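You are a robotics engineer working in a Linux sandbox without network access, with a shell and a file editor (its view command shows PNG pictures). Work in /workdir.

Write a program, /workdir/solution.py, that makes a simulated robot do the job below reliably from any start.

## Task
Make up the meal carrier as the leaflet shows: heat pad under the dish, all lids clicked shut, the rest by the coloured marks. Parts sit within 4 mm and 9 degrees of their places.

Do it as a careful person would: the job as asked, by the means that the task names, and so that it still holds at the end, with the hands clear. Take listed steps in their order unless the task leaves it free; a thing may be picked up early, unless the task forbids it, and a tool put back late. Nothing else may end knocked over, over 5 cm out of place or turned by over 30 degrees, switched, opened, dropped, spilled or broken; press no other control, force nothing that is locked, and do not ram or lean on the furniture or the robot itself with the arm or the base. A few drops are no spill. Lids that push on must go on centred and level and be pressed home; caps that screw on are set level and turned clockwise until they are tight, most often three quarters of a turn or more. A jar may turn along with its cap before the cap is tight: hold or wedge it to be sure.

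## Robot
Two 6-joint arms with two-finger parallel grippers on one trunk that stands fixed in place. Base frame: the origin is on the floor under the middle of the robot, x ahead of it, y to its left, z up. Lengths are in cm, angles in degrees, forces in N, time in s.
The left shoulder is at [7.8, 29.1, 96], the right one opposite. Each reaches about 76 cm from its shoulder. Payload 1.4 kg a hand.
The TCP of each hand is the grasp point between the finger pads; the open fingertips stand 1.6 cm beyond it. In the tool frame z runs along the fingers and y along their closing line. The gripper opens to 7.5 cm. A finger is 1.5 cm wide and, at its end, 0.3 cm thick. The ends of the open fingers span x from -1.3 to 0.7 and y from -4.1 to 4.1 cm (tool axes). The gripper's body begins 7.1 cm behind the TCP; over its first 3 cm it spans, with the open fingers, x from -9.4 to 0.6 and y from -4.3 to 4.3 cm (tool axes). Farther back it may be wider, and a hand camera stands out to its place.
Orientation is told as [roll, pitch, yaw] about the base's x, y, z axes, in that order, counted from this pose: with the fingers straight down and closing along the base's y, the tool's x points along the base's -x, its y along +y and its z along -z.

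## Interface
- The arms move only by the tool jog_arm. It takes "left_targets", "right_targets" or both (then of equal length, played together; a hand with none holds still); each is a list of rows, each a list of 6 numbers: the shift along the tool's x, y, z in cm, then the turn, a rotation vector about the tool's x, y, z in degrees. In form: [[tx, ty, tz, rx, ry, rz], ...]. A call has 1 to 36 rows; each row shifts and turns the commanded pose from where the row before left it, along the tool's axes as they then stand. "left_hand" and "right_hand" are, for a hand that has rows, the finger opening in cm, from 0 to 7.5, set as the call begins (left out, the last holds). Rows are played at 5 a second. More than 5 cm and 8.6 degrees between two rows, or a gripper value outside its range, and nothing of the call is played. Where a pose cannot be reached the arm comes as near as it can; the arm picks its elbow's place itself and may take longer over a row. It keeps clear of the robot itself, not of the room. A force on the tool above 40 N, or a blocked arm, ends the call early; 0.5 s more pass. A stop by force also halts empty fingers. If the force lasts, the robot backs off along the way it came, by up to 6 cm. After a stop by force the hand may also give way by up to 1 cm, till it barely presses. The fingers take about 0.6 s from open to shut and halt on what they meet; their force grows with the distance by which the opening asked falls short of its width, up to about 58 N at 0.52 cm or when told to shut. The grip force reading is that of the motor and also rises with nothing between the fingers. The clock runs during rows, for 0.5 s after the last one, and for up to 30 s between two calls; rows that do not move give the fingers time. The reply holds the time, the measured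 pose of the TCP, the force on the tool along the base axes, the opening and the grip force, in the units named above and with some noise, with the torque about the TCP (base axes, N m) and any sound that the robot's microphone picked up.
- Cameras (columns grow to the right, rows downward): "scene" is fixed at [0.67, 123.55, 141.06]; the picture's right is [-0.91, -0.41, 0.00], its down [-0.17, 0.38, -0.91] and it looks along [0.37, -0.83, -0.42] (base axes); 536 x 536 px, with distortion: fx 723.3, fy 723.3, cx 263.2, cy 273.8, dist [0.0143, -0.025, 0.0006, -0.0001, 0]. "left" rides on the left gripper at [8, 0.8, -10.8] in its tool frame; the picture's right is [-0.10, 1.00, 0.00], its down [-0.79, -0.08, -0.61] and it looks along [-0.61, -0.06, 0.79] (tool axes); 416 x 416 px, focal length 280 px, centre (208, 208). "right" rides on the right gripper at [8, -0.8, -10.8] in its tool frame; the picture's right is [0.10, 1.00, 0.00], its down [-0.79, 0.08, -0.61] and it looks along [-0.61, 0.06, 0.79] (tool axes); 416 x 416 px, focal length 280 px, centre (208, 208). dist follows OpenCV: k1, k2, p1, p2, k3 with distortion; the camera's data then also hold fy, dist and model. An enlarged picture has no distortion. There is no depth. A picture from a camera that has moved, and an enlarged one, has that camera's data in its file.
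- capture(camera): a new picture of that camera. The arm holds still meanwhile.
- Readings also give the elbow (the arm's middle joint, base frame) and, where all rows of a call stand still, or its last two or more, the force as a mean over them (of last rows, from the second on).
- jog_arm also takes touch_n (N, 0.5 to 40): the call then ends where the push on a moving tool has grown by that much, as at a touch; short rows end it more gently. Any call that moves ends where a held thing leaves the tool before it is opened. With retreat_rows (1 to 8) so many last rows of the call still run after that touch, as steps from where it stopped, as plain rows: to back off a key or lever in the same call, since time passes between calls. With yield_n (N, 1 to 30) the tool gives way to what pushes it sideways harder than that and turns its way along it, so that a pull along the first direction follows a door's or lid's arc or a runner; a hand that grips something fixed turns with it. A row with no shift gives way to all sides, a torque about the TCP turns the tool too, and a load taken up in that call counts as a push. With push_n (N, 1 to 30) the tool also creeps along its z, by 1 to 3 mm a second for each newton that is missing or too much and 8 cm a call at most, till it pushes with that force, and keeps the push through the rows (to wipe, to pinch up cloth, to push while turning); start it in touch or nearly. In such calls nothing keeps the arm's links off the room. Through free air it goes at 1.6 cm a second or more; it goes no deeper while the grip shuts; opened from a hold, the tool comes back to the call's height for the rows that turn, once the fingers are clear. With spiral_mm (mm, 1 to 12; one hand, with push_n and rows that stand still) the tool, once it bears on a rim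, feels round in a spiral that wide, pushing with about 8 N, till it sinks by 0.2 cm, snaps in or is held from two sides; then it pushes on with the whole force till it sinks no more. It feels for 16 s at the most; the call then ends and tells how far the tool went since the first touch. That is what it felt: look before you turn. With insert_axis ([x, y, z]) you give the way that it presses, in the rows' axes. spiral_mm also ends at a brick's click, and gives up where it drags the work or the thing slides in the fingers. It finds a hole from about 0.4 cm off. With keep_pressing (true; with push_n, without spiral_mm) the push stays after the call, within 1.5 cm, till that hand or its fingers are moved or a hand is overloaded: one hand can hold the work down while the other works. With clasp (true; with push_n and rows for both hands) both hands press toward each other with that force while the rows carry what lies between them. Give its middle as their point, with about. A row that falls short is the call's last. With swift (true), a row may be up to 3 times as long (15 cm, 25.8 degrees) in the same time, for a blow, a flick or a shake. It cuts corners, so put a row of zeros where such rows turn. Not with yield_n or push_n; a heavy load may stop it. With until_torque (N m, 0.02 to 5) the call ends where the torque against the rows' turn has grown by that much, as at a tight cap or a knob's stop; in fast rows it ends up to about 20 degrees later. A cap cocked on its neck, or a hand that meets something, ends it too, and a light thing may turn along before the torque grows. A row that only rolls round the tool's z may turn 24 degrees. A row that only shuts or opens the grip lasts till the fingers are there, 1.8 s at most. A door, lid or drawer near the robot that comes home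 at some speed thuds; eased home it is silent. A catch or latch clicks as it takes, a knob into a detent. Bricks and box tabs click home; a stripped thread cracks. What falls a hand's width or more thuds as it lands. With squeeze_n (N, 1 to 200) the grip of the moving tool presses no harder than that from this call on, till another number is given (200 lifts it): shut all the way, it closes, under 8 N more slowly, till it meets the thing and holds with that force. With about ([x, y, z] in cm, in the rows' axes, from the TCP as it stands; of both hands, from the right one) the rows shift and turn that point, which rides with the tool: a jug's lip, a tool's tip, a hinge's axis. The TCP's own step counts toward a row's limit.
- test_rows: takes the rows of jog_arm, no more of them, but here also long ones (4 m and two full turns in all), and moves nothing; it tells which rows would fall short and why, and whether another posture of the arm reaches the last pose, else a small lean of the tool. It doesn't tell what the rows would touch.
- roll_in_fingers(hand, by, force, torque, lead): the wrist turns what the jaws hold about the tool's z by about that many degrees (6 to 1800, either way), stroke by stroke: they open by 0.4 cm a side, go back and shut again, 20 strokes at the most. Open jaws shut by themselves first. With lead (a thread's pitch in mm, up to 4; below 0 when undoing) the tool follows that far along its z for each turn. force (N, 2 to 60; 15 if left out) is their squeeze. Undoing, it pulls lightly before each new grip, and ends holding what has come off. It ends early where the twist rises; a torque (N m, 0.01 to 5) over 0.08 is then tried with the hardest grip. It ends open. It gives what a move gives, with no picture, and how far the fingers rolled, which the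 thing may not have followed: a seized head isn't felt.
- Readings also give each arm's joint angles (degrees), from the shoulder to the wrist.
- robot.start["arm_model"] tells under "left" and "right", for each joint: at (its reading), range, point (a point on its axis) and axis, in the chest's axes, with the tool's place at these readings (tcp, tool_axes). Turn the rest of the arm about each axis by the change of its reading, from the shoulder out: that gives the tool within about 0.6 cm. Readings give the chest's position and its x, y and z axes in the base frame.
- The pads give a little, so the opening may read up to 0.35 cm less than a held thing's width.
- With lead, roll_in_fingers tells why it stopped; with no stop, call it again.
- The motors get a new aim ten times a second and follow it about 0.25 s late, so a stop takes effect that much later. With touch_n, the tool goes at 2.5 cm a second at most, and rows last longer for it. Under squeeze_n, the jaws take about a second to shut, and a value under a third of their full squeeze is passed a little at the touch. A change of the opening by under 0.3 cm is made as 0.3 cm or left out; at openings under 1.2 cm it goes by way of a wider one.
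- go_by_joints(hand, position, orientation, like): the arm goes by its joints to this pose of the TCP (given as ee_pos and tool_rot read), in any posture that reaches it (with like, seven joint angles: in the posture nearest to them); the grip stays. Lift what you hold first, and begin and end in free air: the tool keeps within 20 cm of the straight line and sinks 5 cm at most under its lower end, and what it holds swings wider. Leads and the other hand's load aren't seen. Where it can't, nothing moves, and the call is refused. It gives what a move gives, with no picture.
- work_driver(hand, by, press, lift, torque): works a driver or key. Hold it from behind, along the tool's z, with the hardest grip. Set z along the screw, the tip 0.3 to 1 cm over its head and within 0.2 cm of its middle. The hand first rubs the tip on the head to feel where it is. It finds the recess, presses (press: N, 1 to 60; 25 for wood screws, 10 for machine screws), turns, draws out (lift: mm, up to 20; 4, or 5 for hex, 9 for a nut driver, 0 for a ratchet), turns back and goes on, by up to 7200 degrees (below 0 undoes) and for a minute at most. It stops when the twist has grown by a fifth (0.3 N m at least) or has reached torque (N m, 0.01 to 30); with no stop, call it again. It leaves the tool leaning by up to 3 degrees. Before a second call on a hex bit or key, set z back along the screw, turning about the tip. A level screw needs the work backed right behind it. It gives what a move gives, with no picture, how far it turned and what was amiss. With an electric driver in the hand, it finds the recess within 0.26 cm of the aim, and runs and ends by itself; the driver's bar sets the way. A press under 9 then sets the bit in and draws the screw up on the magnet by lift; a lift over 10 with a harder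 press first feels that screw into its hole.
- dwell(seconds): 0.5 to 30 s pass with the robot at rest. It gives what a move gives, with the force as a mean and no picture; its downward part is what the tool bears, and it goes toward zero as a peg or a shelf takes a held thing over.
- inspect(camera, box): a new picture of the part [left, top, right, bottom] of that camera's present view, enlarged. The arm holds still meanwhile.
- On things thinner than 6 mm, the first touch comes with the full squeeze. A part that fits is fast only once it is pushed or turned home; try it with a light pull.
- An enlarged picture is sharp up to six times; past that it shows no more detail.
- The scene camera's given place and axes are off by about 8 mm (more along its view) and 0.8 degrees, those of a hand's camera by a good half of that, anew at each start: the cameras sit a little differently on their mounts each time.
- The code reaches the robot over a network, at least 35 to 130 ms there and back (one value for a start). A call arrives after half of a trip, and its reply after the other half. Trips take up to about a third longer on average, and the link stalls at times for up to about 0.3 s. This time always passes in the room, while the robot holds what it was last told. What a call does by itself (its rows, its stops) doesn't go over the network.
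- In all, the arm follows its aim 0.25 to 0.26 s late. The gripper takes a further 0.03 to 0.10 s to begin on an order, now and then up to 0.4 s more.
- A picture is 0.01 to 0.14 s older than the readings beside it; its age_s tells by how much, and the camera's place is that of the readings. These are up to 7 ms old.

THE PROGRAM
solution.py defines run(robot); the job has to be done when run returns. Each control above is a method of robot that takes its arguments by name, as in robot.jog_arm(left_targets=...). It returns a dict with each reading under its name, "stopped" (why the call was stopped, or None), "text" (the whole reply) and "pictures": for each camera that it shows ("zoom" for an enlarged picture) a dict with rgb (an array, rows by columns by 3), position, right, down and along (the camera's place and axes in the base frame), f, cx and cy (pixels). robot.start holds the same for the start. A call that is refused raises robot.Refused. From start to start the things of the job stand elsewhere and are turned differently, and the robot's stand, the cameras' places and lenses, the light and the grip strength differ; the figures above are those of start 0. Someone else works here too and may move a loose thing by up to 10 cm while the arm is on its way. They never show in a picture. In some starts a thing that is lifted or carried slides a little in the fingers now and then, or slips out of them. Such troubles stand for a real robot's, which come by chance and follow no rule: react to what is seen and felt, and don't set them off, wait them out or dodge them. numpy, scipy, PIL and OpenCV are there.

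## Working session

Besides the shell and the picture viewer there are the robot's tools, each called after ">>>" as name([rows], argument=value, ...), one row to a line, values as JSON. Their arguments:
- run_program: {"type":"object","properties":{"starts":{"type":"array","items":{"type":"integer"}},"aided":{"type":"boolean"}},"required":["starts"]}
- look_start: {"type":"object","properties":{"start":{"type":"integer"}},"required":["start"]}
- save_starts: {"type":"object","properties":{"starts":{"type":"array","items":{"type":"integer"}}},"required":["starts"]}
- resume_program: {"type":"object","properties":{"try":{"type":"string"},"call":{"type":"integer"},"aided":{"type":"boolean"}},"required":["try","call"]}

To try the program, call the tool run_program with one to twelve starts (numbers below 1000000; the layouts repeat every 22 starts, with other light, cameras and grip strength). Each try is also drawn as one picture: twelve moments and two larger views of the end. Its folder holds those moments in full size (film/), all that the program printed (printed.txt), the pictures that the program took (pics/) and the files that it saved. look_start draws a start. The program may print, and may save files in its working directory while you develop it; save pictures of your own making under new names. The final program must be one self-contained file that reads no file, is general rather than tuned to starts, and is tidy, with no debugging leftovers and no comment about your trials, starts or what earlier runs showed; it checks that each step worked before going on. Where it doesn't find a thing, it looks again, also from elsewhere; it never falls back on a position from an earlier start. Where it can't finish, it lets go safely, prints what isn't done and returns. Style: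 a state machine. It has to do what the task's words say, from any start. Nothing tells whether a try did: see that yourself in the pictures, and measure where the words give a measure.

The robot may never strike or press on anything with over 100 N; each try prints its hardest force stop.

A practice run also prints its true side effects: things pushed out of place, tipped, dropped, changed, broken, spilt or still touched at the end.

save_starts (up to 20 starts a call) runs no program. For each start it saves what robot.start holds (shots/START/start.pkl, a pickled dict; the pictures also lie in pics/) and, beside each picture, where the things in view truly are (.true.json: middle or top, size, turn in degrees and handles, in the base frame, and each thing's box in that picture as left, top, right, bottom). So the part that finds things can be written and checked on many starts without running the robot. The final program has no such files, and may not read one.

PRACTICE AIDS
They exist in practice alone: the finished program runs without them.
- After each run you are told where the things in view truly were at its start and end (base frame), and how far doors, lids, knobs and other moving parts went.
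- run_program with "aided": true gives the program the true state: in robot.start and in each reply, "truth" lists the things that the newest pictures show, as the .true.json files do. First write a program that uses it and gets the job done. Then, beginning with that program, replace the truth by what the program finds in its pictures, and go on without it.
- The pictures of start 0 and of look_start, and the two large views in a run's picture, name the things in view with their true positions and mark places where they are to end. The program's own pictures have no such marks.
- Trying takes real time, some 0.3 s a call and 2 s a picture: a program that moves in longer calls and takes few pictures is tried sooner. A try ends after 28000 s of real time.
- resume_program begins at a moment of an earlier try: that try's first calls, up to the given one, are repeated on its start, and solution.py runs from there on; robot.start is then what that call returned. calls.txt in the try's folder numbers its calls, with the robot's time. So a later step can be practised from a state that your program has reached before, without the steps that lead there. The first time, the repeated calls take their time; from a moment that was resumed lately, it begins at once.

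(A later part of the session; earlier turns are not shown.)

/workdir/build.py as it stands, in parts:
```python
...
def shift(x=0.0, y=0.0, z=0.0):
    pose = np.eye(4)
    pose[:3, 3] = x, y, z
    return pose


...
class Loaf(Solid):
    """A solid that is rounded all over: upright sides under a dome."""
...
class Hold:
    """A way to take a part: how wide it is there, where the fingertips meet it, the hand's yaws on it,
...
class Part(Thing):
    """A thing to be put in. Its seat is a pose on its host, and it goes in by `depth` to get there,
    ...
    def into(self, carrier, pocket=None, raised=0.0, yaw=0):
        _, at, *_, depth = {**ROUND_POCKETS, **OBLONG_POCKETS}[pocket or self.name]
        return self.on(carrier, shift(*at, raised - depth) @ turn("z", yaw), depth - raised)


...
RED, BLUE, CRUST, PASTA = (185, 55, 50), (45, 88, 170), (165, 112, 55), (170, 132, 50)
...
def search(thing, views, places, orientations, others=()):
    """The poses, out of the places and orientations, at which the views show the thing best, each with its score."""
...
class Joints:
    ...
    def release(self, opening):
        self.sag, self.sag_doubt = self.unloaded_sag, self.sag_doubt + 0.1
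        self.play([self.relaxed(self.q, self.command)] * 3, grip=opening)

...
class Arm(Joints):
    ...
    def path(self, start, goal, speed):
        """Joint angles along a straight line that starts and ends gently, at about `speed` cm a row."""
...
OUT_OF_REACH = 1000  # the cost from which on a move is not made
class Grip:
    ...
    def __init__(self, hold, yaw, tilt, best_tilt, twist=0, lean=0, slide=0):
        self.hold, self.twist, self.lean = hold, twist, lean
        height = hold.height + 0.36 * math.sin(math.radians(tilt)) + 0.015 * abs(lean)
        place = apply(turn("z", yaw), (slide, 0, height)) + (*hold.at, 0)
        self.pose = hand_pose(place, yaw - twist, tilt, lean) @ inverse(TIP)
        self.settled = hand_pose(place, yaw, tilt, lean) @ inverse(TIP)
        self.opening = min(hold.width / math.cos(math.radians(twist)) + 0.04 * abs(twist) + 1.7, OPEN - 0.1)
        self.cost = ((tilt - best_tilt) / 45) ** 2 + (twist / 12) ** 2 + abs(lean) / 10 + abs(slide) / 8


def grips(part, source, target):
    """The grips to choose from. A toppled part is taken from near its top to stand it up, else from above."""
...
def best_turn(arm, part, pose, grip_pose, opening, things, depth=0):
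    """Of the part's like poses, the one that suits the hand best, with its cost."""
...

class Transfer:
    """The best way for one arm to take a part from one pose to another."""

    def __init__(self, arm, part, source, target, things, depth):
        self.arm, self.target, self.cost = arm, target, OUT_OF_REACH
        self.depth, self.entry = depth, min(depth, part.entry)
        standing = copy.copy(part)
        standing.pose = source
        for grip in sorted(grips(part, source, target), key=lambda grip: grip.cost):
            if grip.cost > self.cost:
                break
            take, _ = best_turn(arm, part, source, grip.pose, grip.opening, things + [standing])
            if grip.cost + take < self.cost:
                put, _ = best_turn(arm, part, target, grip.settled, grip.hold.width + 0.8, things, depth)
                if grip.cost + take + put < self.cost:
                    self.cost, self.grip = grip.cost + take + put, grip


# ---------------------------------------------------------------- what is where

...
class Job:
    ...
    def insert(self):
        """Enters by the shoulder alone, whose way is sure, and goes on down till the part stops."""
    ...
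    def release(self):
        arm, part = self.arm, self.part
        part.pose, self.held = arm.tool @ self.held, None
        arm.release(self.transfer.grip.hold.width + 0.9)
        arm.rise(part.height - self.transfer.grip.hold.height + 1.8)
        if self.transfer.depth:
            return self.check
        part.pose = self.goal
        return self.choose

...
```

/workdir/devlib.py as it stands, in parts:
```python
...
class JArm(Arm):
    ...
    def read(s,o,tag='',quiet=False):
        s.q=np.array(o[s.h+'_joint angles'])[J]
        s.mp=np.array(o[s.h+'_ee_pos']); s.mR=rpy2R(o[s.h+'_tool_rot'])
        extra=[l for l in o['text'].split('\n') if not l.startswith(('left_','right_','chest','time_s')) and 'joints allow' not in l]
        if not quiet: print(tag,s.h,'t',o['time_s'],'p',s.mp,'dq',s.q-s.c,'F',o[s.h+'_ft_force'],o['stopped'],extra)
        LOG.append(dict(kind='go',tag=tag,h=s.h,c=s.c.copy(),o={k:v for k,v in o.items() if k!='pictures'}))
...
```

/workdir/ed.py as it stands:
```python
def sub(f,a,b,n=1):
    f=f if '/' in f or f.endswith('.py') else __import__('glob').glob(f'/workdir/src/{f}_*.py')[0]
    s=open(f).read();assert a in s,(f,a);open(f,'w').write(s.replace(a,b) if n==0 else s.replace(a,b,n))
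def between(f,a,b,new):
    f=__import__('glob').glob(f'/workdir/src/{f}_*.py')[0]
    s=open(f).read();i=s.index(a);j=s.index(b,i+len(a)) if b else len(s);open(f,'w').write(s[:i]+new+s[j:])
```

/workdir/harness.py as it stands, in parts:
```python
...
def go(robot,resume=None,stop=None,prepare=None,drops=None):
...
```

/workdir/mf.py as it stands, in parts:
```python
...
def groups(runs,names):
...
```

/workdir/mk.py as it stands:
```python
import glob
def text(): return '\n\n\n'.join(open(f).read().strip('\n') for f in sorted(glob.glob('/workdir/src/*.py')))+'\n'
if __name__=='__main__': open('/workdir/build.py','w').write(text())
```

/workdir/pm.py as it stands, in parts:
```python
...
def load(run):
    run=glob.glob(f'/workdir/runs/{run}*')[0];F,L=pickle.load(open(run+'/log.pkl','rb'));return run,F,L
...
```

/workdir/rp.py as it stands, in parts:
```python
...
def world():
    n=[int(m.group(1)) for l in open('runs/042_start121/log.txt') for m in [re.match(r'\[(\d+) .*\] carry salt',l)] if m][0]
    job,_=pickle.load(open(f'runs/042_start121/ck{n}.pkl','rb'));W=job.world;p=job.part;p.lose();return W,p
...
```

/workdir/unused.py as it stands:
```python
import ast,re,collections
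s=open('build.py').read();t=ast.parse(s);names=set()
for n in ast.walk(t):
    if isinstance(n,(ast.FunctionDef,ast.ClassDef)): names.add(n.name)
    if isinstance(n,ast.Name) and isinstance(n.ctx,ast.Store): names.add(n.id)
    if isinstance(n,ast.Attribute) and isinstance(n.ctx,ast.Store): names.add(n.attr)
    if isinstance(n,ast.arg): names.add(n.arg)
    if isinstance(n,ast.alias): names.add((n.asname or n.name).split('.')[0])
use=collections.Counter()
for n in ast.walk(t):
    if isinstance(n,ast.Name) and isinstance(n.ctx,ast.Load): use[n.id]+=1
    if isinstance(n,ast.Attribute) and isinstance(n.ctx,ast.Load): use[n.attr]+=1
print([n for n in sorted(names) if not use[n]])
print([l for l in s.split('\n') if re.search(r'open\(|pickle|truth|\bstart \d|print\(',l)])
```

```bash
cd /workdir && python3 - <<'E'
import glob,re,collections,pickle
import numpy as np
C=collections.Counter();N=collections.Counter()
for d in sorted(glob.glob('/workdir/runs/0*/log.txt')):
    r=d.split('/')[3]
    if int(r[:3])<20: continue
    last=None;bang=''
    for l in open(d):
        m=re.match(r'\[(\d+) t=\d+ r=\d+\] (\w+) (.*)',l)
        if m:
            last=m.groups()
            if last[1]=='lift': N[last[2]]+=1
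        if 'INTERRUPTED' in l and 'forced' not in l: print(r,last,l.strip()[:110]);C[last[2]]+=1
print(N);print(C)
E
grep -c go_by_joints runs/036_*/calls.txt runs/041_*/calls.txt | grep -v ':0'; grep -n '"roll", \[Loaf' src_v*/b_shapes.py | grep Part | cut -c1-170
```

```text
027_start22 ('551', 'grasp', 'roll') INTERRUPTED stopped in row 1 (left hand): the held thing left the tool; the commanded pose is now the measured
027_start23 ('375', 'aim', 'snap lid') INTERRUPTED a pose was out of reach
027_start23 ('570', 'grasp', 'roll') INTERRUPTED stopped in row 1 (left hand): the held thing left the tool; the commanded pose is now the measured
027_start24 ('471', 'grasp', 'roll') INTERRUPTED stopped in row 1 (left hand): the held thing left the tool; the commanded pose is now the measured
027_start25 ('529', 'grasp', 'roll') INTERRUPTED stopped in row 1 (left hand): the held thing left the tool; the commanded pose is now the measured
027_start26 ('424', 'grasp', 'roll') INTERRUPTED stopped in row 1 (left hand): the held thing left the tool; the commanded pose is now the measured
027_start27 ('502', 'grasp', 'roll') INTERRUPTED stopped in row 1 (left hand): the held thing left the tool; the commanded pose is now the measured
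027_start28 ('496', 'grasp', 'roll') INTERRUPTED stopped in row 1 (left hand): the held thing left the tool; the commanded pose is now the measured
027_start29 ('485', 'grasp', 'roll') INTERRUPTED stopped in row 1 (left hand): the held thing left the tool; the commanded pose is now the measured
027_start30 ('444', 'grasp', 'roll') INTERRUPTED stopped in row 1 (left hand): the held thing left the tool; the commanded pose is now the measured
027_start44 ('602', 'grasp', 'roll') INTERRUPTED stopped in row 1 (left hand): the held thing left the tool; the commanded pose is now the measured
027_start45 ('451', 'grasp', 'roll') INTERRUPTED stopped in row 1 (left hand): the held thing left the tool; the commanded pose is now the measured
032_start32 ('539', 'carry', 'roll') INTERRUPTED stopped in row 11 (left hand): the held thing left the tool; the commanded pose is now the measure
032_start34 ('94', 'lift', 'dish') INTERRUPTED stopped in row 7 (left hand): the held thing left the tool; the commanded pose is now the measured
032_start34 ('230', 'carry', 'custard pot') INTERRUPTED stopped in row 7 (left hand): the held thing left the tool; the commanded pose is now the measured
032_start34 ('628', 'carry', 'roll') INTERRUPTED stopped in row 20 (left hand): the held thing left the tool; the commanded pose is now the measure
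032_start37 ('195', 'carry', 'custard pot') INTERRUPTED stopped in row 8 (left hand): the held thing left the tool; the commanded pose is now the measured
032_start44 ('72', 'carry', 'heat pad') INTERRUPTED stopped in row 21 (left hand): the held thing left the tool; the commanded pose is now the measure
035_start41 ('476', 'carry', 'roll') INTERRUPTED stopped in row 35 (left hand): the held thing left the tool; the commanded pose is now the measure
039_start61 ('189', 'carry', 'custard pot') INTERRUPTED stopped in row 8 (left hand): the held thing left the tool; the commanded pose is now the measured
039_start61 ('231', 'lift', 'pea pot') INTERRUPTED stopped in row 8 (right hand): the held thing left the tool; the commanded pose is now the measure
039_start61 ('252', 'carry', 'pea pot') INTERRUPTED stopped in row 7 (right hand): the held thing left the tool; the commanded pose is now the measure
039_start61 ('856', 'lift', 'salt') INTERRUPTED stopped in row 8 (right hand): the held thing left the tool; the commanded pose is now the measure
039_start63 ('353', 'press', 'cup lid') INTERRUPTED stopped in row 12 (right hand): the arm was blocked (hand on something outside); the commanded pos
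039_start63 ('675', 'press', 'cup lid') INTERRUPTED stopped in row 12 (right hand): the arm was blocked (hand on something outside); the commanded pos
039_start64 ('539', 'insert', 'straw') INTERRUPTED stopped in row 5 (right hand): the held thing left the tool; the commanded pose is now the measure
039_start65 ('576', 'carry', 'roll') INTERRUPTED stopped in row 12 (left hand): the held thing left the tool; the commanded pose is now the measure
040_start69 ('165', 'carry', 'cup') INTERRUPTED stopped in row 7 (right hand): the held thing left the tool; the commanded pose is now the measure
040_start70 ('426', 'lift', 'straw') INTERRUPTED stopped in row 8 (right hand): the held thing left the tool; the commanded pose is now the measure
040_start70 ('443', 'grasp', 'straw') INTERRUPTED stopped in row 1 (right hand): the held thing left the tool; the commanded pose is now the measure
040_start71 ('250', 'lift', 'pea pot') INTERRUPTED stopped in row 8 (left hand): the held thing left the tool; the commanded pose is now the measured
040_start71 ('533', 'grasp', 'straw') INTERRUPTED stopped in row 1 (right hand): the held thing left the tool; the commanded pose is now the measure
040_start71 ('605', 'lift', 'straw') INTERRUPTED stopped in row 8 (right hand): the held thing left the tool; the commanded pose is now the measure
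043_start82 ('339', 'carry', 'snap lid') INTERRUPTED stopped in row 8 (right hand): the held thing left the tool; the commanded pose is now the measure
043_start84 ('134', 'carry', 'dish') INTERRUPTED stopped in row 7 (left hand): the held thing left the tool; the commanded pose is now the measured
043_start84 ('971', 'carry', 'spoon') INTERRUPTED stopped in row 10 (left hand): the held thing left the tool; the commanded pose is now the measure
043_start85 ('1571', 'lift', 'salt') INTERRUPTED stopped in row 9 (right hand): the held thing left the tool; the commanded pose is now the measure
043_start85 ('1588', 'grasp', 'salt') INTERRUPTED stopped in row 1 (right hand): the held thing left the tool; the commanded pose is now the measure
043_start85 ('1645', 'grasp', 'salt') INTERRUPTED stopped in row 1 (right hand): the held thing left the tool; the commanded pose is now the measure
Counter({'snap lid': 236, 'pea pot': 153, 'soup pot': 121, 'pepper': 100, 'cup lid': 97, 'dish lid': 91, 'peg': 91, 'salt': 89, 'straw': 87, 'heat pad': 80, 'dish': 79, 'custard pot': 79, 'cup': 77, 'jam': 70, 'butter': 70, 'fork': 66, 'roll': 62, 'spoon': 59})
Counter({'roll': 15, 'straw': 5, 'salt': 4, 'custard pot': 3, 'pea pot': 3, 'snap lid': 2, 'dish': 2, 'cup lid': 2, 'heat pad': 1, 'cup': 1, 'spoon': 1})
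runs/036_start106/calls.txt:1
runs/036_start108/calls.txt:1
runs/041_start114/calls.txt:2
runs/041_start118/calls.txt:1
runs/041_start121/calls.txt:1
src_v1/b_shapes.py:254:    roll = Part("roll", [Loaf(CRUST, 4.25, 2.5, 4)], [], [Hold(5, 1.4, yaws=(0,))], 4, 180).into(carrier)
src_v2/b_shapes.py:286:    roll = Part("roll", [Loaf(CRUST, 4.25, 2.5, 4)], [], [Hold(5, 1.4, yaws=(0,))], 3, 180).into(carrier)
src_v3/b_shapes.py:286:    roll = Part("roll", [Loaf(CRUST, 4.25, 2.5)], [], [Hold(5, 1.4, yaws=(0,))], 4, 180).into(carrier)
src_v4/b_shapes.py:291:    roll = Part("roll", [Loaf(CRUST, 4.25, 2.5)], [], [Hold(5, 1.4, yaws=(0,))], 2.5, 180, loose=True).into(carrier)
src_v5/b_shapes.py:294:    roll = Part("roll", [Loaf(CRUST, 4.25, 2.5)], [], [Hold(5, 1.4, yaws=(0,))], 2.5, 180, loose=True).into(carrier)
src_v6/b_shapes.py:308:    roll = Part("roll", [Loaf(CRUST, 4.25, 2.5)], [], [Hold(5, 1.4, yaws=(0,))], 2.5, 180, loose=True).into(carrier)
src_v7/b_shapes.py:323:    roll = Part("roll", [Loaf(CRUST, 4.25, 2.5)], [], [Hold(5, 1.4, yaws=(0,))], 2.5, 180, loose=True).into(carrier)
src_v8/b_shapes.py:323:    roll = Part("roll", [Loaf(CRUST, 4.25, 2.5)], [], [Hold(5, 1.4, yaws=(0,))], 2.5, 180, loose=True).into(carrier)
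```

```bash
cd /workdir && python3 - <<'E'
import glob,re,pickle
import numpy as np
k=0
for d in sorted(glob.glob('/workdir/runs/0*/log.txt'))[::-1]:
    t=open(d).read()
    m=re.search(r'\[(\d+) t=\d+ r=\d+\] lift roll',t)
    if not m: continue
    try: F,L=pickle.load(open(d[:-3]+'pkl','rb'))
    except Exception as e: continue
    n=int(m.group(1));out=[]
    hand=re.findall(r'== roll try \d+ (\w+)',t)
    if not hand: continue
    hand=hand[0]
    for c,name,kw,rep in L:
        if n-3<=c<=n+12 and name=='jog_arm': out.append('%.2f/%.1f%s'%(rep[hand+'_grip_width'],rep[hand+'_finger_force'],'*' if 'squeeze_n' in kw else ''))
    print(d.split('/')[3],' '.join(out));k+=1
    if k>=24: break
E
```

```text
043_start87 6.70/0.0 4.21/4.0* 4.18/3.7* 4.18/3.2 4.18/3.1 4.18/3.1 4.18/3.2 4.18/3.1 4.18/3.5 4.18/3.6
043_start86 6.84/0.1 4.34/3.4* 4.32/3.2* 4.32/2.7 4.32/2.4 5.80/0.0 0.05/0.0 0.05/0.1 0.05/0.1 6.68/0.0 6.68/0.0 7.46/0.0 7.46/0.1
043_start85 6.72/0.0 6.72/0.1 4.23/4.2* 4.23/3.9* 4.23/4.0 4.20/3.1 4.20/2.8 4.20/3.4 4.20/3.1 4.20/3.1 4.20/3.5 4.20/3.4
043_start84 6.69/0.0 4.26/6.3* 4.20/3.8* 4.20/4.8* 4.20/4.0 4.20/4.2 4.20/4.1 4.20/4.0 4.20/4.0 4.20/4.0 4.20/4.6
043_start83 6.77/0.1 6.77/0.1 4.37/5.3* 4.32/2.5* 4.32/2.3 4.32/2.4 4.32/2.4 4.32/2.2 4.32/2.5 4.32/2.2 4.32/2.6
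043_start82 6.79/0.0 4.29/3.7* 4.29/2.9* 4.29/3.0 4.25/3.0 4.25/2.7 4.25/2.4 4.25/2.1 4.25/2.5 4.25/3.1
042_start121 6.78/0.0 6.78/0.1 4.32/2.6* 4.32/3.2* 4.32/3.0 4.32/3.3 4.32/3.3 4.32/3.2 4.32/2.9 4.32/2.9 4.32/3.2
039_start68 6.70/0.1 4.36/10.4* 4.19/3.7* 4.19/3.7* 4.19/4.4 4.19/4.1 4.19/3.8 4.19/3.7 4.19/4.0 4.19/3.9 4.19/4.2
039_start67 6.72/0.0 4.38/11.5* 4.23/3.9* 4.23/4.1* 4.23/4.6 4.23/4.7 4.23/4.4 4.23/4.2 4.23/4.7 4.23/5.1 4.23/4.2
039_start66 6.70/0.1 4.21/4.0* 4.20/3.9* 4.20/3.8 4.20/3.8 4.20/4.0 4.20/3.8 4.20/3.9 4.20/4.1 4.20/3.5
039_start65 6.79/0.2 4.34/2.9* 4.34/2.4* 4.34/2.5 2.13/0.0 0.08/0.1 0.08/0.1 0.08/0.1 6.71/0.0 6.71/0.1 7.49/0.2 7.49/0.1
039_start64 6.73/0.1 6.73/0.0 4.29/3.2* 4.29/2.7* 4.29/2.4 4.29/3.1 4.29/3.6 4.29/2.5 4.29/3.1 4.29/2.9 4.29/3.4
039_start63 6.68/0.1 4.19/4.0* 4.19/3.7* 4.19/3.9 4.19/3.7 4.19/3.6 4.19/4.0 4.19/4.0 4.19/3.9 4.19/4.0
039_start62 6.64/0.0 4.35/7.2* 4.27/3.1* 4.27/3.2* 4.27/2.7 4.27/3.0 4.27/3.3 4.27/3.1 4.27/3.4 4.27/3.0 4.27/3.4
039_start61 6.76/0.1 4.34/7.4* 4.26/3.4* 4.26/4.1* 4.26/4.5 4.26/4.3 4.26/4.2 4.26/4.2 4.26/4.5 4.26/4.5 5.85/0.0
038_start60 6.77/0.0 4.33/3.0* 4.33/3.1* 4.33/2.7 4.33/2.4 4.33/2.9 4.33/2.7 4.33/2.2 4.33/2.8 4.33/2.6
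038_start59 6.69/0.0 6.69/0.1 4.22/4.1* 4.19/3.8* 4.19/3.9 4.19/3.9 4.19/3.2 4.19/3.6 4.19/3.6 4.19/3.6 5.89/0.0
038_start58 6.80/0.1 4.28/3.2* 4.25/2.2* 4.25/2.8 4.25/2.6 4.25/2.5 4.25/3.0 4.25/3.0 4.25/3.4 4.25/3.6
038_start57 6.60/0.0 6.60/0.0 4.56/1.7* 4.56/1.2* 4.56/1.8 4.56/2.2 4.56/1.6 4.56/1.5 4.56/1.5 4.56/1.6 4.56/1.8
038_start56 6.72/0.0 6.72/0.1 4.19/4.9* 4.19/4.9* 4.19/5.0 4.19/5.1 4.19/5.0 4.19/5.5 4.19/5.0 4.19/4.5 4.19/4.7
038_start55 6.69/0.0 6.69/0.1 4.22/4.9* 4.18/3.8* 4.18/3.6 3.94/5.6 5.63/0.0 0.00/21.6 0.00/21.0 0.00/21.0 6.71/0.0 6.71/0.2 7.50/0.1 7.50/0.0
038_start54 6.67/0.0 6.67/0.0 4.30/5.2* 4.25/3.7* 4.25/3.6 4.25/4.0 4.25/4.5 4.25/4.1 4.25/3.6 4.25/3.5 4.25/4.0
038_start53 6.81/0.1 6.81/0.0 4.29/4.1* 4.25/3.3* 4.25/3.7 4.25/3.6 4.25/3.2 4.25/4.1 4.25/3.5 4.25/4.0 4.25/3.6
035_start52 6.79/0.0 6.79/0.1 4.45/2.2* 4.45/1.8* 4.45/1.8 4.45/2.0 4.45/1.8 4.45/1.8 4.45/1.3 4.45/1.6 4.45/1.9
```

```bash
cd /workdir && python3 - <<'E'
import glob,re
for d in sorted(glob.glob('/workdir/runs/0*/log.txt')):
    r=d.split('/')[3]
    if int(r[:3])<32: continue
    L=open(d).read().split('\n');st=None;out=[];slips=[]
    for l in L:
        m=re.match(r'\[(\d+) t=\d+ r=\d+\] (\w+) (.*)',l)
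        if m: st=m.groups();first=True;continue
        m=re.match(r'   fit@\d+ (.*?) (\d+/\d+) d \[(.*?)\]',l)
        if m and st and st[1] in('lift','aim') and m.group(1)==st[2] and first:
            first=False;v=[float(x) if x not in('.','-.') else 0 for x in m.group(3).split()]
            if st[2]=='roll': out.append(f'{st[1][0]} dz{v[2]:+.2f} r{max(abs(v[3]),abs(v[4])):.0f}')
            elif st[1]=='aim' and v[2]<-.3: slips.append(f'{st[2]}{v[2]:.1f}')
        if 'INTERRUPTED' in l and st: 
            if st[2]=='roll': out.append('LOST' if 'forced' not in l else 'forced')
            elif 'left the tool' in l: slips.append(st[2]+' LOST')
        if l.startswith('== roll'): out.append('['+' '.join(l.split()[4:9])+']')
    if out: print(r,' | '.join(out),'   others:',slips)
E
```

```text
032_start23 [left cost 2.00 tilt 30] | l dz-0.23 r1 | a dz+0.02 r2    others: []
032_start29 [left cost 1.71 tilt 25] | l dz-0.11 r2 | a dz+0.08 r2    others: []
032_start31 [left cost 1.60 tilt 25] | l dz+0.05 r1 | a dz+0.03 r1    others: []
032_start32 [left cost 1.64 tilt 30] | l dz-0.07 r1 | LOST | [left cost 1.63 tilt 30] | l dz+0.02 r0 | a dz-0.02 r2    others: ['dish-0.4', 'straw-1.7']
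032_start33 [left cost 1.79 tilt 25] | l dz+0.00 r0 | a dz-0.02 r2    others: []
032_start34 [left cost 1.62 tilt 30] | l dz+0.06 r1 | LOST | [left cost 1.53 tilt 20] | l dz-0.16 r2 | a dz+0.12 r2    others: ['dish LOST', 'custard pot LOST']
032_start35 [left cost 1.77 tilt 25] | l dz-0.09 r1 | a dz+0.07 r2    others: []
032_start36 [left cost 1.70 tilt 30] | l dz-0.98 r9 | a dz+0.77 r10    others: []
032_start37 [left cost 1.81 tilt 25] | l dz-0.08 r2 | a dz+0.09 r2    others: ['custard pot LOST']
032_start38 [left cost 1.78 tilt 30] | l dz-0.01 r1 | a dz+0.02 r2    others: []
032_start44 [left cost 1.83 tilt 30] | l dz-0.17 r3 | a dz+0.14 r3    others: ['heat pad LOST', 'heat pad-0.6', 'dish lid-0.6']
032_start48 [left cost 2.11 tilt 35] | l dz-0.03 r2 | a dz+0.11 r3    others: []
035_start34 [left cost 1.78 tilt 30] | l dz-0.06 r2 | a dz+0.03 r2    others: ['dish lid-0.5']
035_start39 [left cost 1.68 tilt 25] | l dz+0.03 r1 | a dz+0.02 r1    others: []
035_start40 [left cost 1.78 tilt 30] | l dz-0.18 r1 | a dz+0.08 r2    others: ['straw-1.6']
035_start41 [left cost 1.89 tilt 30] | l dz-0.04 r1 | LOST | [right cost 5.47 tilt 35]    others: []
035_start42 [left cost 1.72 tilt 30] | l dz+0.02 r0 | a dz-0.03 r2    others: []
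035_start43 [left cost 1.88 tilt 30] | l dz+0.05 r0 | a dz-0.03 r2    others: []
035_start46 [left cost 1.83 tilt 25] | l dz+0.03 r1 | a dz-0.01 r2    others: []
035_start47 [left cost 1.74 tilt 30] | l dz-0.06 r2 | a dz+0.04 r2    others: []
035_start49 [left cost 1.82 tilt 25] | l dz+0.20 r3 | a dz-0.22 r3    others: []
035_start50 [left cost 1.75 tilt 30] | l dz+0.15 r1 | a dz+0.01 r2    others: []
035_start51 [left cost 1.85 tilt 25] | l dz+0.09 r1 | a dz+0.02 r2    others: []
035_start52 [left cost 1.68 tilt 30] | l dz+0.13 r2 | a dz-0.18 r2    others: []
038_start53 [left cost 1.70 tilt 25] | l dz-0.03 r1 | a dz+0.03 r1    others: []
038_start54 [left cost 1.60 tilt 30] | l dz+0.03 r3 | a dz+0.09 r2    others: []
038_start55 [left cost 1.79 tilt 25] | l dz-0.09 r3 | forced | [right cost 4.71 tilt 40] | l dz+0.03 r5 | a dz+0.05 r1    others: []
038_start56 [left cost 1.81 tilt 30] | l dz-0.14 r2 | a dz+0.08 r2    others: ['salt-0.4', 'salt-0.3']
038_start57 [left cost 1.68 tilt 25] | l dz+0.31 r3 | a dz-0.26 r4    others: []
038_start58 [left cost 1.92 tilt 30] | l dz-0.08 r2 | a dz+0.05 r1    others: ['cup-0.6', 'cup lid-1.9', 'cup lid-1.7', 'cup lid-1.6', 'cup lid-1.7', 'peg-0.4']
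038_start59 [left cost 1.72 tilt 25] | l dz-0.10 r3 | a dz+0.15 r3    others: ['dish lid-0.4']
038_start60 [left cost 1.65 tilt 30] | l dz-0.01 r1 | a dz-0.01 r1    others: []
039_start61 [left cost 1.73 tilt 25] | l dz-0.13 r1 | a dz+0.07 r1    others: ['custard pot LOST', 'pea pot LOST', 'pea pot LOST', 'salt LOST']
039_start62 [left cost 1.83 tilt 30] | [left cost 1.67 tilt 20] | l dz-0.12 r2 | a dz+0.17 r2    others: []
039_start63 [left cost 1.88 tilt 30] | l dz-0.21 r3 | a dz+0.14 r3    others: []
039_start64 [left cost 1.79 tilt 30] | l dz+0.12 r2 | a dz+0.03 r2    others: ['dish lid-0.6', 'straw LOST']
039_start65 [left cost 1.95 tilt 30] | l dz+0.01 r1 | LOST | [left cost 1.88 tilt 30] | l dz-0.08 r3 | a dz-0.46 r4    others: ['dish lid-0.6']
039_start66 [left cost 1.68 tilt 30] | l dz-0.28 r2 | a dz+0.10 r4    others: []
039_start67 [left cost 1.94 tilt 30] | l dz-0.12 r2 | a dz+0.07 r2    others: []
039_start68 [left cost 1.89 tilt 25] | l dz-0.15 r2 | a dz+0.11 r2    others: ['straw-0.5']
042_start121 [left cost 1.65 tilt 25] | l dz+0.04 r0 | a dz-0.02 r0    others: []
043_start82 [left cost 1.81 tilt 30] | l dz-0.06 r1 | a dz-0.39 r3    others: ['snap lid LOST']
043_start83 [left cost 1.84 tilt 25] | l dz+0.05 r0 | a dz-0.02 r2 | [left cost 3.49 tilt 10] | l dz-0.07 r3 | a dz-0.02 r3    others: []
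043_start84 [left cost 1.71 tilt 30] | l dz-0.25 r1 | a dz+0.08 r2    others: ['dish LOST', 'dish-0.7', 'spoon LOST']
043_start85 [left cost 1.90 tilt 30] | l dz-0.09 r2 | a dz-0.55 r4    others: ['jam-0.3', 'pepper-0.5', 'salt LOST', 'salt LOST', 'salt LOST']
043_start86 [left cost 1.79 tilt 30] | l dz+0.02 r1 | forced | [right cost 5.30 tilt 30]    others: []
043_start87 [left cost 1.86 tilt 30] | l dz-0.15 r2 | a dz+0.08 r2    others: ['peg-0.3']
```

```bash
cd /workdir && cp -r src src_v9 && sed -n '/^class Hold/,/^class Part/p' src/b_shapes.py && grep -n "transfer\.\(target\|depth\|entry\)" src/*.py && cat drop.py
```

```text
class Hold:
    """A way to take a part: how wide it is there, where the fingertips meet it, the hand's yaws on it,
    and how far along the part they may go when the place itself is out of reach."""

    def __init__(self, width, height, at=(0, 0), yaws=None, slide=0):
        self.width, self.height, self.at, self.yaws, self.slide = width, height, at, yaws, slide


class Part(Thing):
src/i_job.py:172:        _, goal = best_turn(arm, part, transfer.target, inverse(self.held), arm.width + 0.8,
src/i_job.py:173:                            self.world.things(part), transfer.depth)
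src/i_job.py:175:        self.hover(self.goal, transfer.depth)
src/i_job.py:185:        if self.transfer.depth and host is not world.carrier:
src/i_job.py:193:        depth, entry = self.transfer.depth, self.transfer.entry
src/i_job.py:204:        self.arm.rise(max(self.transfer.depth + 1.2 - self.height(), 0.5))
src/i_job.py:224:        arm, entry = self.arm, self.transfer.entry
src/i_job.py:252:        if self.transfer.depth:
import sys;sys.path.insert(0,'/workdir')
import harness,numpy as np
def run(robot):
    rng=np.random.default_rng(int(robot.start['pictures']['scene']['rgb'].sum())%100000)
    names=['straw','peg','pepper','salt',rng.choice(['dish lid','cup lid','snap lid']),rng.choice(['jam','butter','spoon','fork','roll','heat pad'])]
    harness.go(robot,drops={str(n):rng.uniform(0.05,1) for n in names})
```

```bash
cd /workdir && python3 - <<'E'
from ed import *
sub('b','''    """A way to take a part: how wide it is there, where the fingertips meet it, the hand's yaws on it,
    and how far along the part they may go when the place itself is out of reach."""

    def __init__(self, width, height, at=(0, 0), yaws=None, slide=0):
        self.width, self.height, self.at, self.yaws, self.slide = width, height, at, yaws, slide
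''','''    """A way to take a part: how wide it is there, where the fingertips meet it, the hand's yaws on it,
    and how far along the part they may go when the place itself is out of reach. A hold with a fall is
    deeper, and so safer, than the seat leaves room for: the part is let go that far above its seat."""

    def __init__(self, width, height, at=(0, 0), yaws=None, slide=0, fall=0):
        self.width, self.height, self.at, self.yaws, self.slide, self.fall = width, height, at, yaws, slide, fall
''')
sub('b','''    roll = Part("roll", [Loaf(CRUST, 4.25, 2.5)], [], [Hold(5, 1.4, yaws=(0,))], 2.5, 180, loose=True).into(carrier)
''','''    flanks = [Hold(5, 0.8, yaws=(0,), fall=0.6), Hold(5, 1.4, yaws=(0,))]
    roll = Part("roll", [Loaf(CRUST, 4.25, 2.5)], [], flanks, 2.5, 180, loose=True).into(carrier)
''')
sub('g','''abs(lean) / 10 + abs(slide) / 8
''','''abs(lean) / 10 + abs(slide) / 8 - hold.fall
''')
between('g','class Transfer:',None,'''class Transfer:
    """The best way for one arm to take a part from one pose to another."""

    def __init__(self, arm, part, source, target, things, depth):
        self.arm, self.cost, self.fall = arm, OUT_OF_REACH, 0
        standing = copy.copy(part)
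        standing.pose = source
        for grip in sorted(grips(part, source, target), key=lambda grip: grip.cost):
            if grip.cost > self.cost:
                break
            take, _ = best_turn(arm, part, source, grip.pose, grip.opening, things + [standing])
            if grip.cost + take < self.cost:
                fall, opening = min(grip.hold.fall, depth), grip.hold.width + 0.8
                put, _ = best_turn(arm, part, shift(z=fall) @ target, grip.settled, opening, things, depth)
                if grip.cost + take + put < self.cost:
                    self.cost, self.grip, self.fall = grip.cost + take + put, grip, fall
        self.target, self.depth = shift(z=self.fall) @ target, depth - self.fall
        self.entry = min(depth, part.entry) - self.fall
''')
sub('i','''        arm, part = self.arm, self.part
        part.pose, self.held = arm.tool @ self.held, None
        arm.release(self.transfer.grip.hold.width + 0.9)
''','''        arm, part, fall = self.arm, self.part, shift(z=-self.transfer.fall)
        part.pose, self.goal, self.held = fall @ arm.tool @ self.held, fall @ self.goal, None
        arm.release(self.transfer.grip.hold.width + 0.9)
''')
E
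python3 mk.py && diff final_046.py build.py; python3 unused.py; awk 'length>120' build.py
cat > rollonly.py <<'E'
import sys;sys.path.insert(0,'/workdir')
import harness
def stop(job,name):
    if job.surveyed:
        for p in job.world.parts:
            if p.name!='roll': p.done=True
    return all(p.done for p in job.world.parts)
def run(robot): harness.go(robot,stop=stop)
E
cp rollonly.py solution.py
```

```text
231c231,232
<     and how far along the part they may go when the place itself is out of reach."""
---
>     and how far along the part they may go when the place itself is out of reach. A hold with a fall is
>     deeper, and so safer, than the seat leaves room for: the part is let go that far above its seat."""
233,234c234,235
<     def __init__(self, width, height, at=(0, 0), yaws=None, slide=0):
<         self.width, self.height, self.at, self.yaws, self.slide = width, height, at, yaws, slide
---
>     def __init__(self, width, height, at=(0, 0), yaws=None, slide=0, fall=0):
>         self.width, self.height, self.at, self.yaws, self.slide, self.fall = width, height, at, yaws, slide, fall
400c401,402
<     roll = Part("roll", [Loaf(CRUST, 4.25, 2.5)], [], [Hold(5, 1.4, yaws=(0,))], 2.5, 180, loose=True).into(carrier)
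---
>     flanks = [Hold(5, 0.8, yaws=(0,), fall=0.6), Hold(5, 1.4, yaws=(0,))]
>     roll = Part("roll", [Loaf(CRUST, 4.25, 2.5)], [], flanks, 2.5, 180, loose=True).into(carrier)
1271c1273
<         self.cost = ((tilt - best_tilt) / 45) ** 2 + (twist / 12) ** 2 + abs(lean) / 10 + abs(slide) / 8
---
>         self.cost = ((tilt - best_tilt) / 45) ** 2 + (twist / 12) ** 2 + abs(lean) / 10 + abs(slide) / 8 - hold.fall
1321,1322c1323
<         self.arm, self.target, self.cost = arm, target, OUT_OF_REACH
<         self.depth, self.entry = depth, min(depth, part.entry)
---
>         self.arm, self.cost, self.fall = arm, OUT_OF_REACH, 0
1330c1331,1332
<                 put, _ = best_turn(arm, part, target, grip.settled, grip.hold.width + 0.8, things, depth)
---
>                 fall, opening = min(grip.hold.fall, depth), grip.hold.width + 0.8
>                 put, _ = best_turn(arm, part, shift(z=fall) @ target, grip.settled, opening, things, depth)
1332c1334,1336
<                     self.cost, self.grip = grip.cost + take + put, grip
---
>                     self.cost, self.grip, self.fall = grip.cost + take + put, grip, fall
>         self.target, self.depth = shift(z=self.fall) @ target, depth - self.fall
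>         self.entry = min(depth, part.entry) - self.fall
1891,1892c1895,1896
<         arm, part = self.arm, self.part
<         part.pose, self.held = arm.tool @ self.held, None
---
>         arm, part, fall = self.arm, self.part, shift(z=-self.transfer.fall)
>         part.pose, self.goal, self.held = fall @ arm.tool @ self.held, fall @ self.goal, None
['_']
['        print("Stopped: %s." % trouble)', '    print("Not done: %s." % ", ".join(left) if left else "The carrier is made up.")']
```

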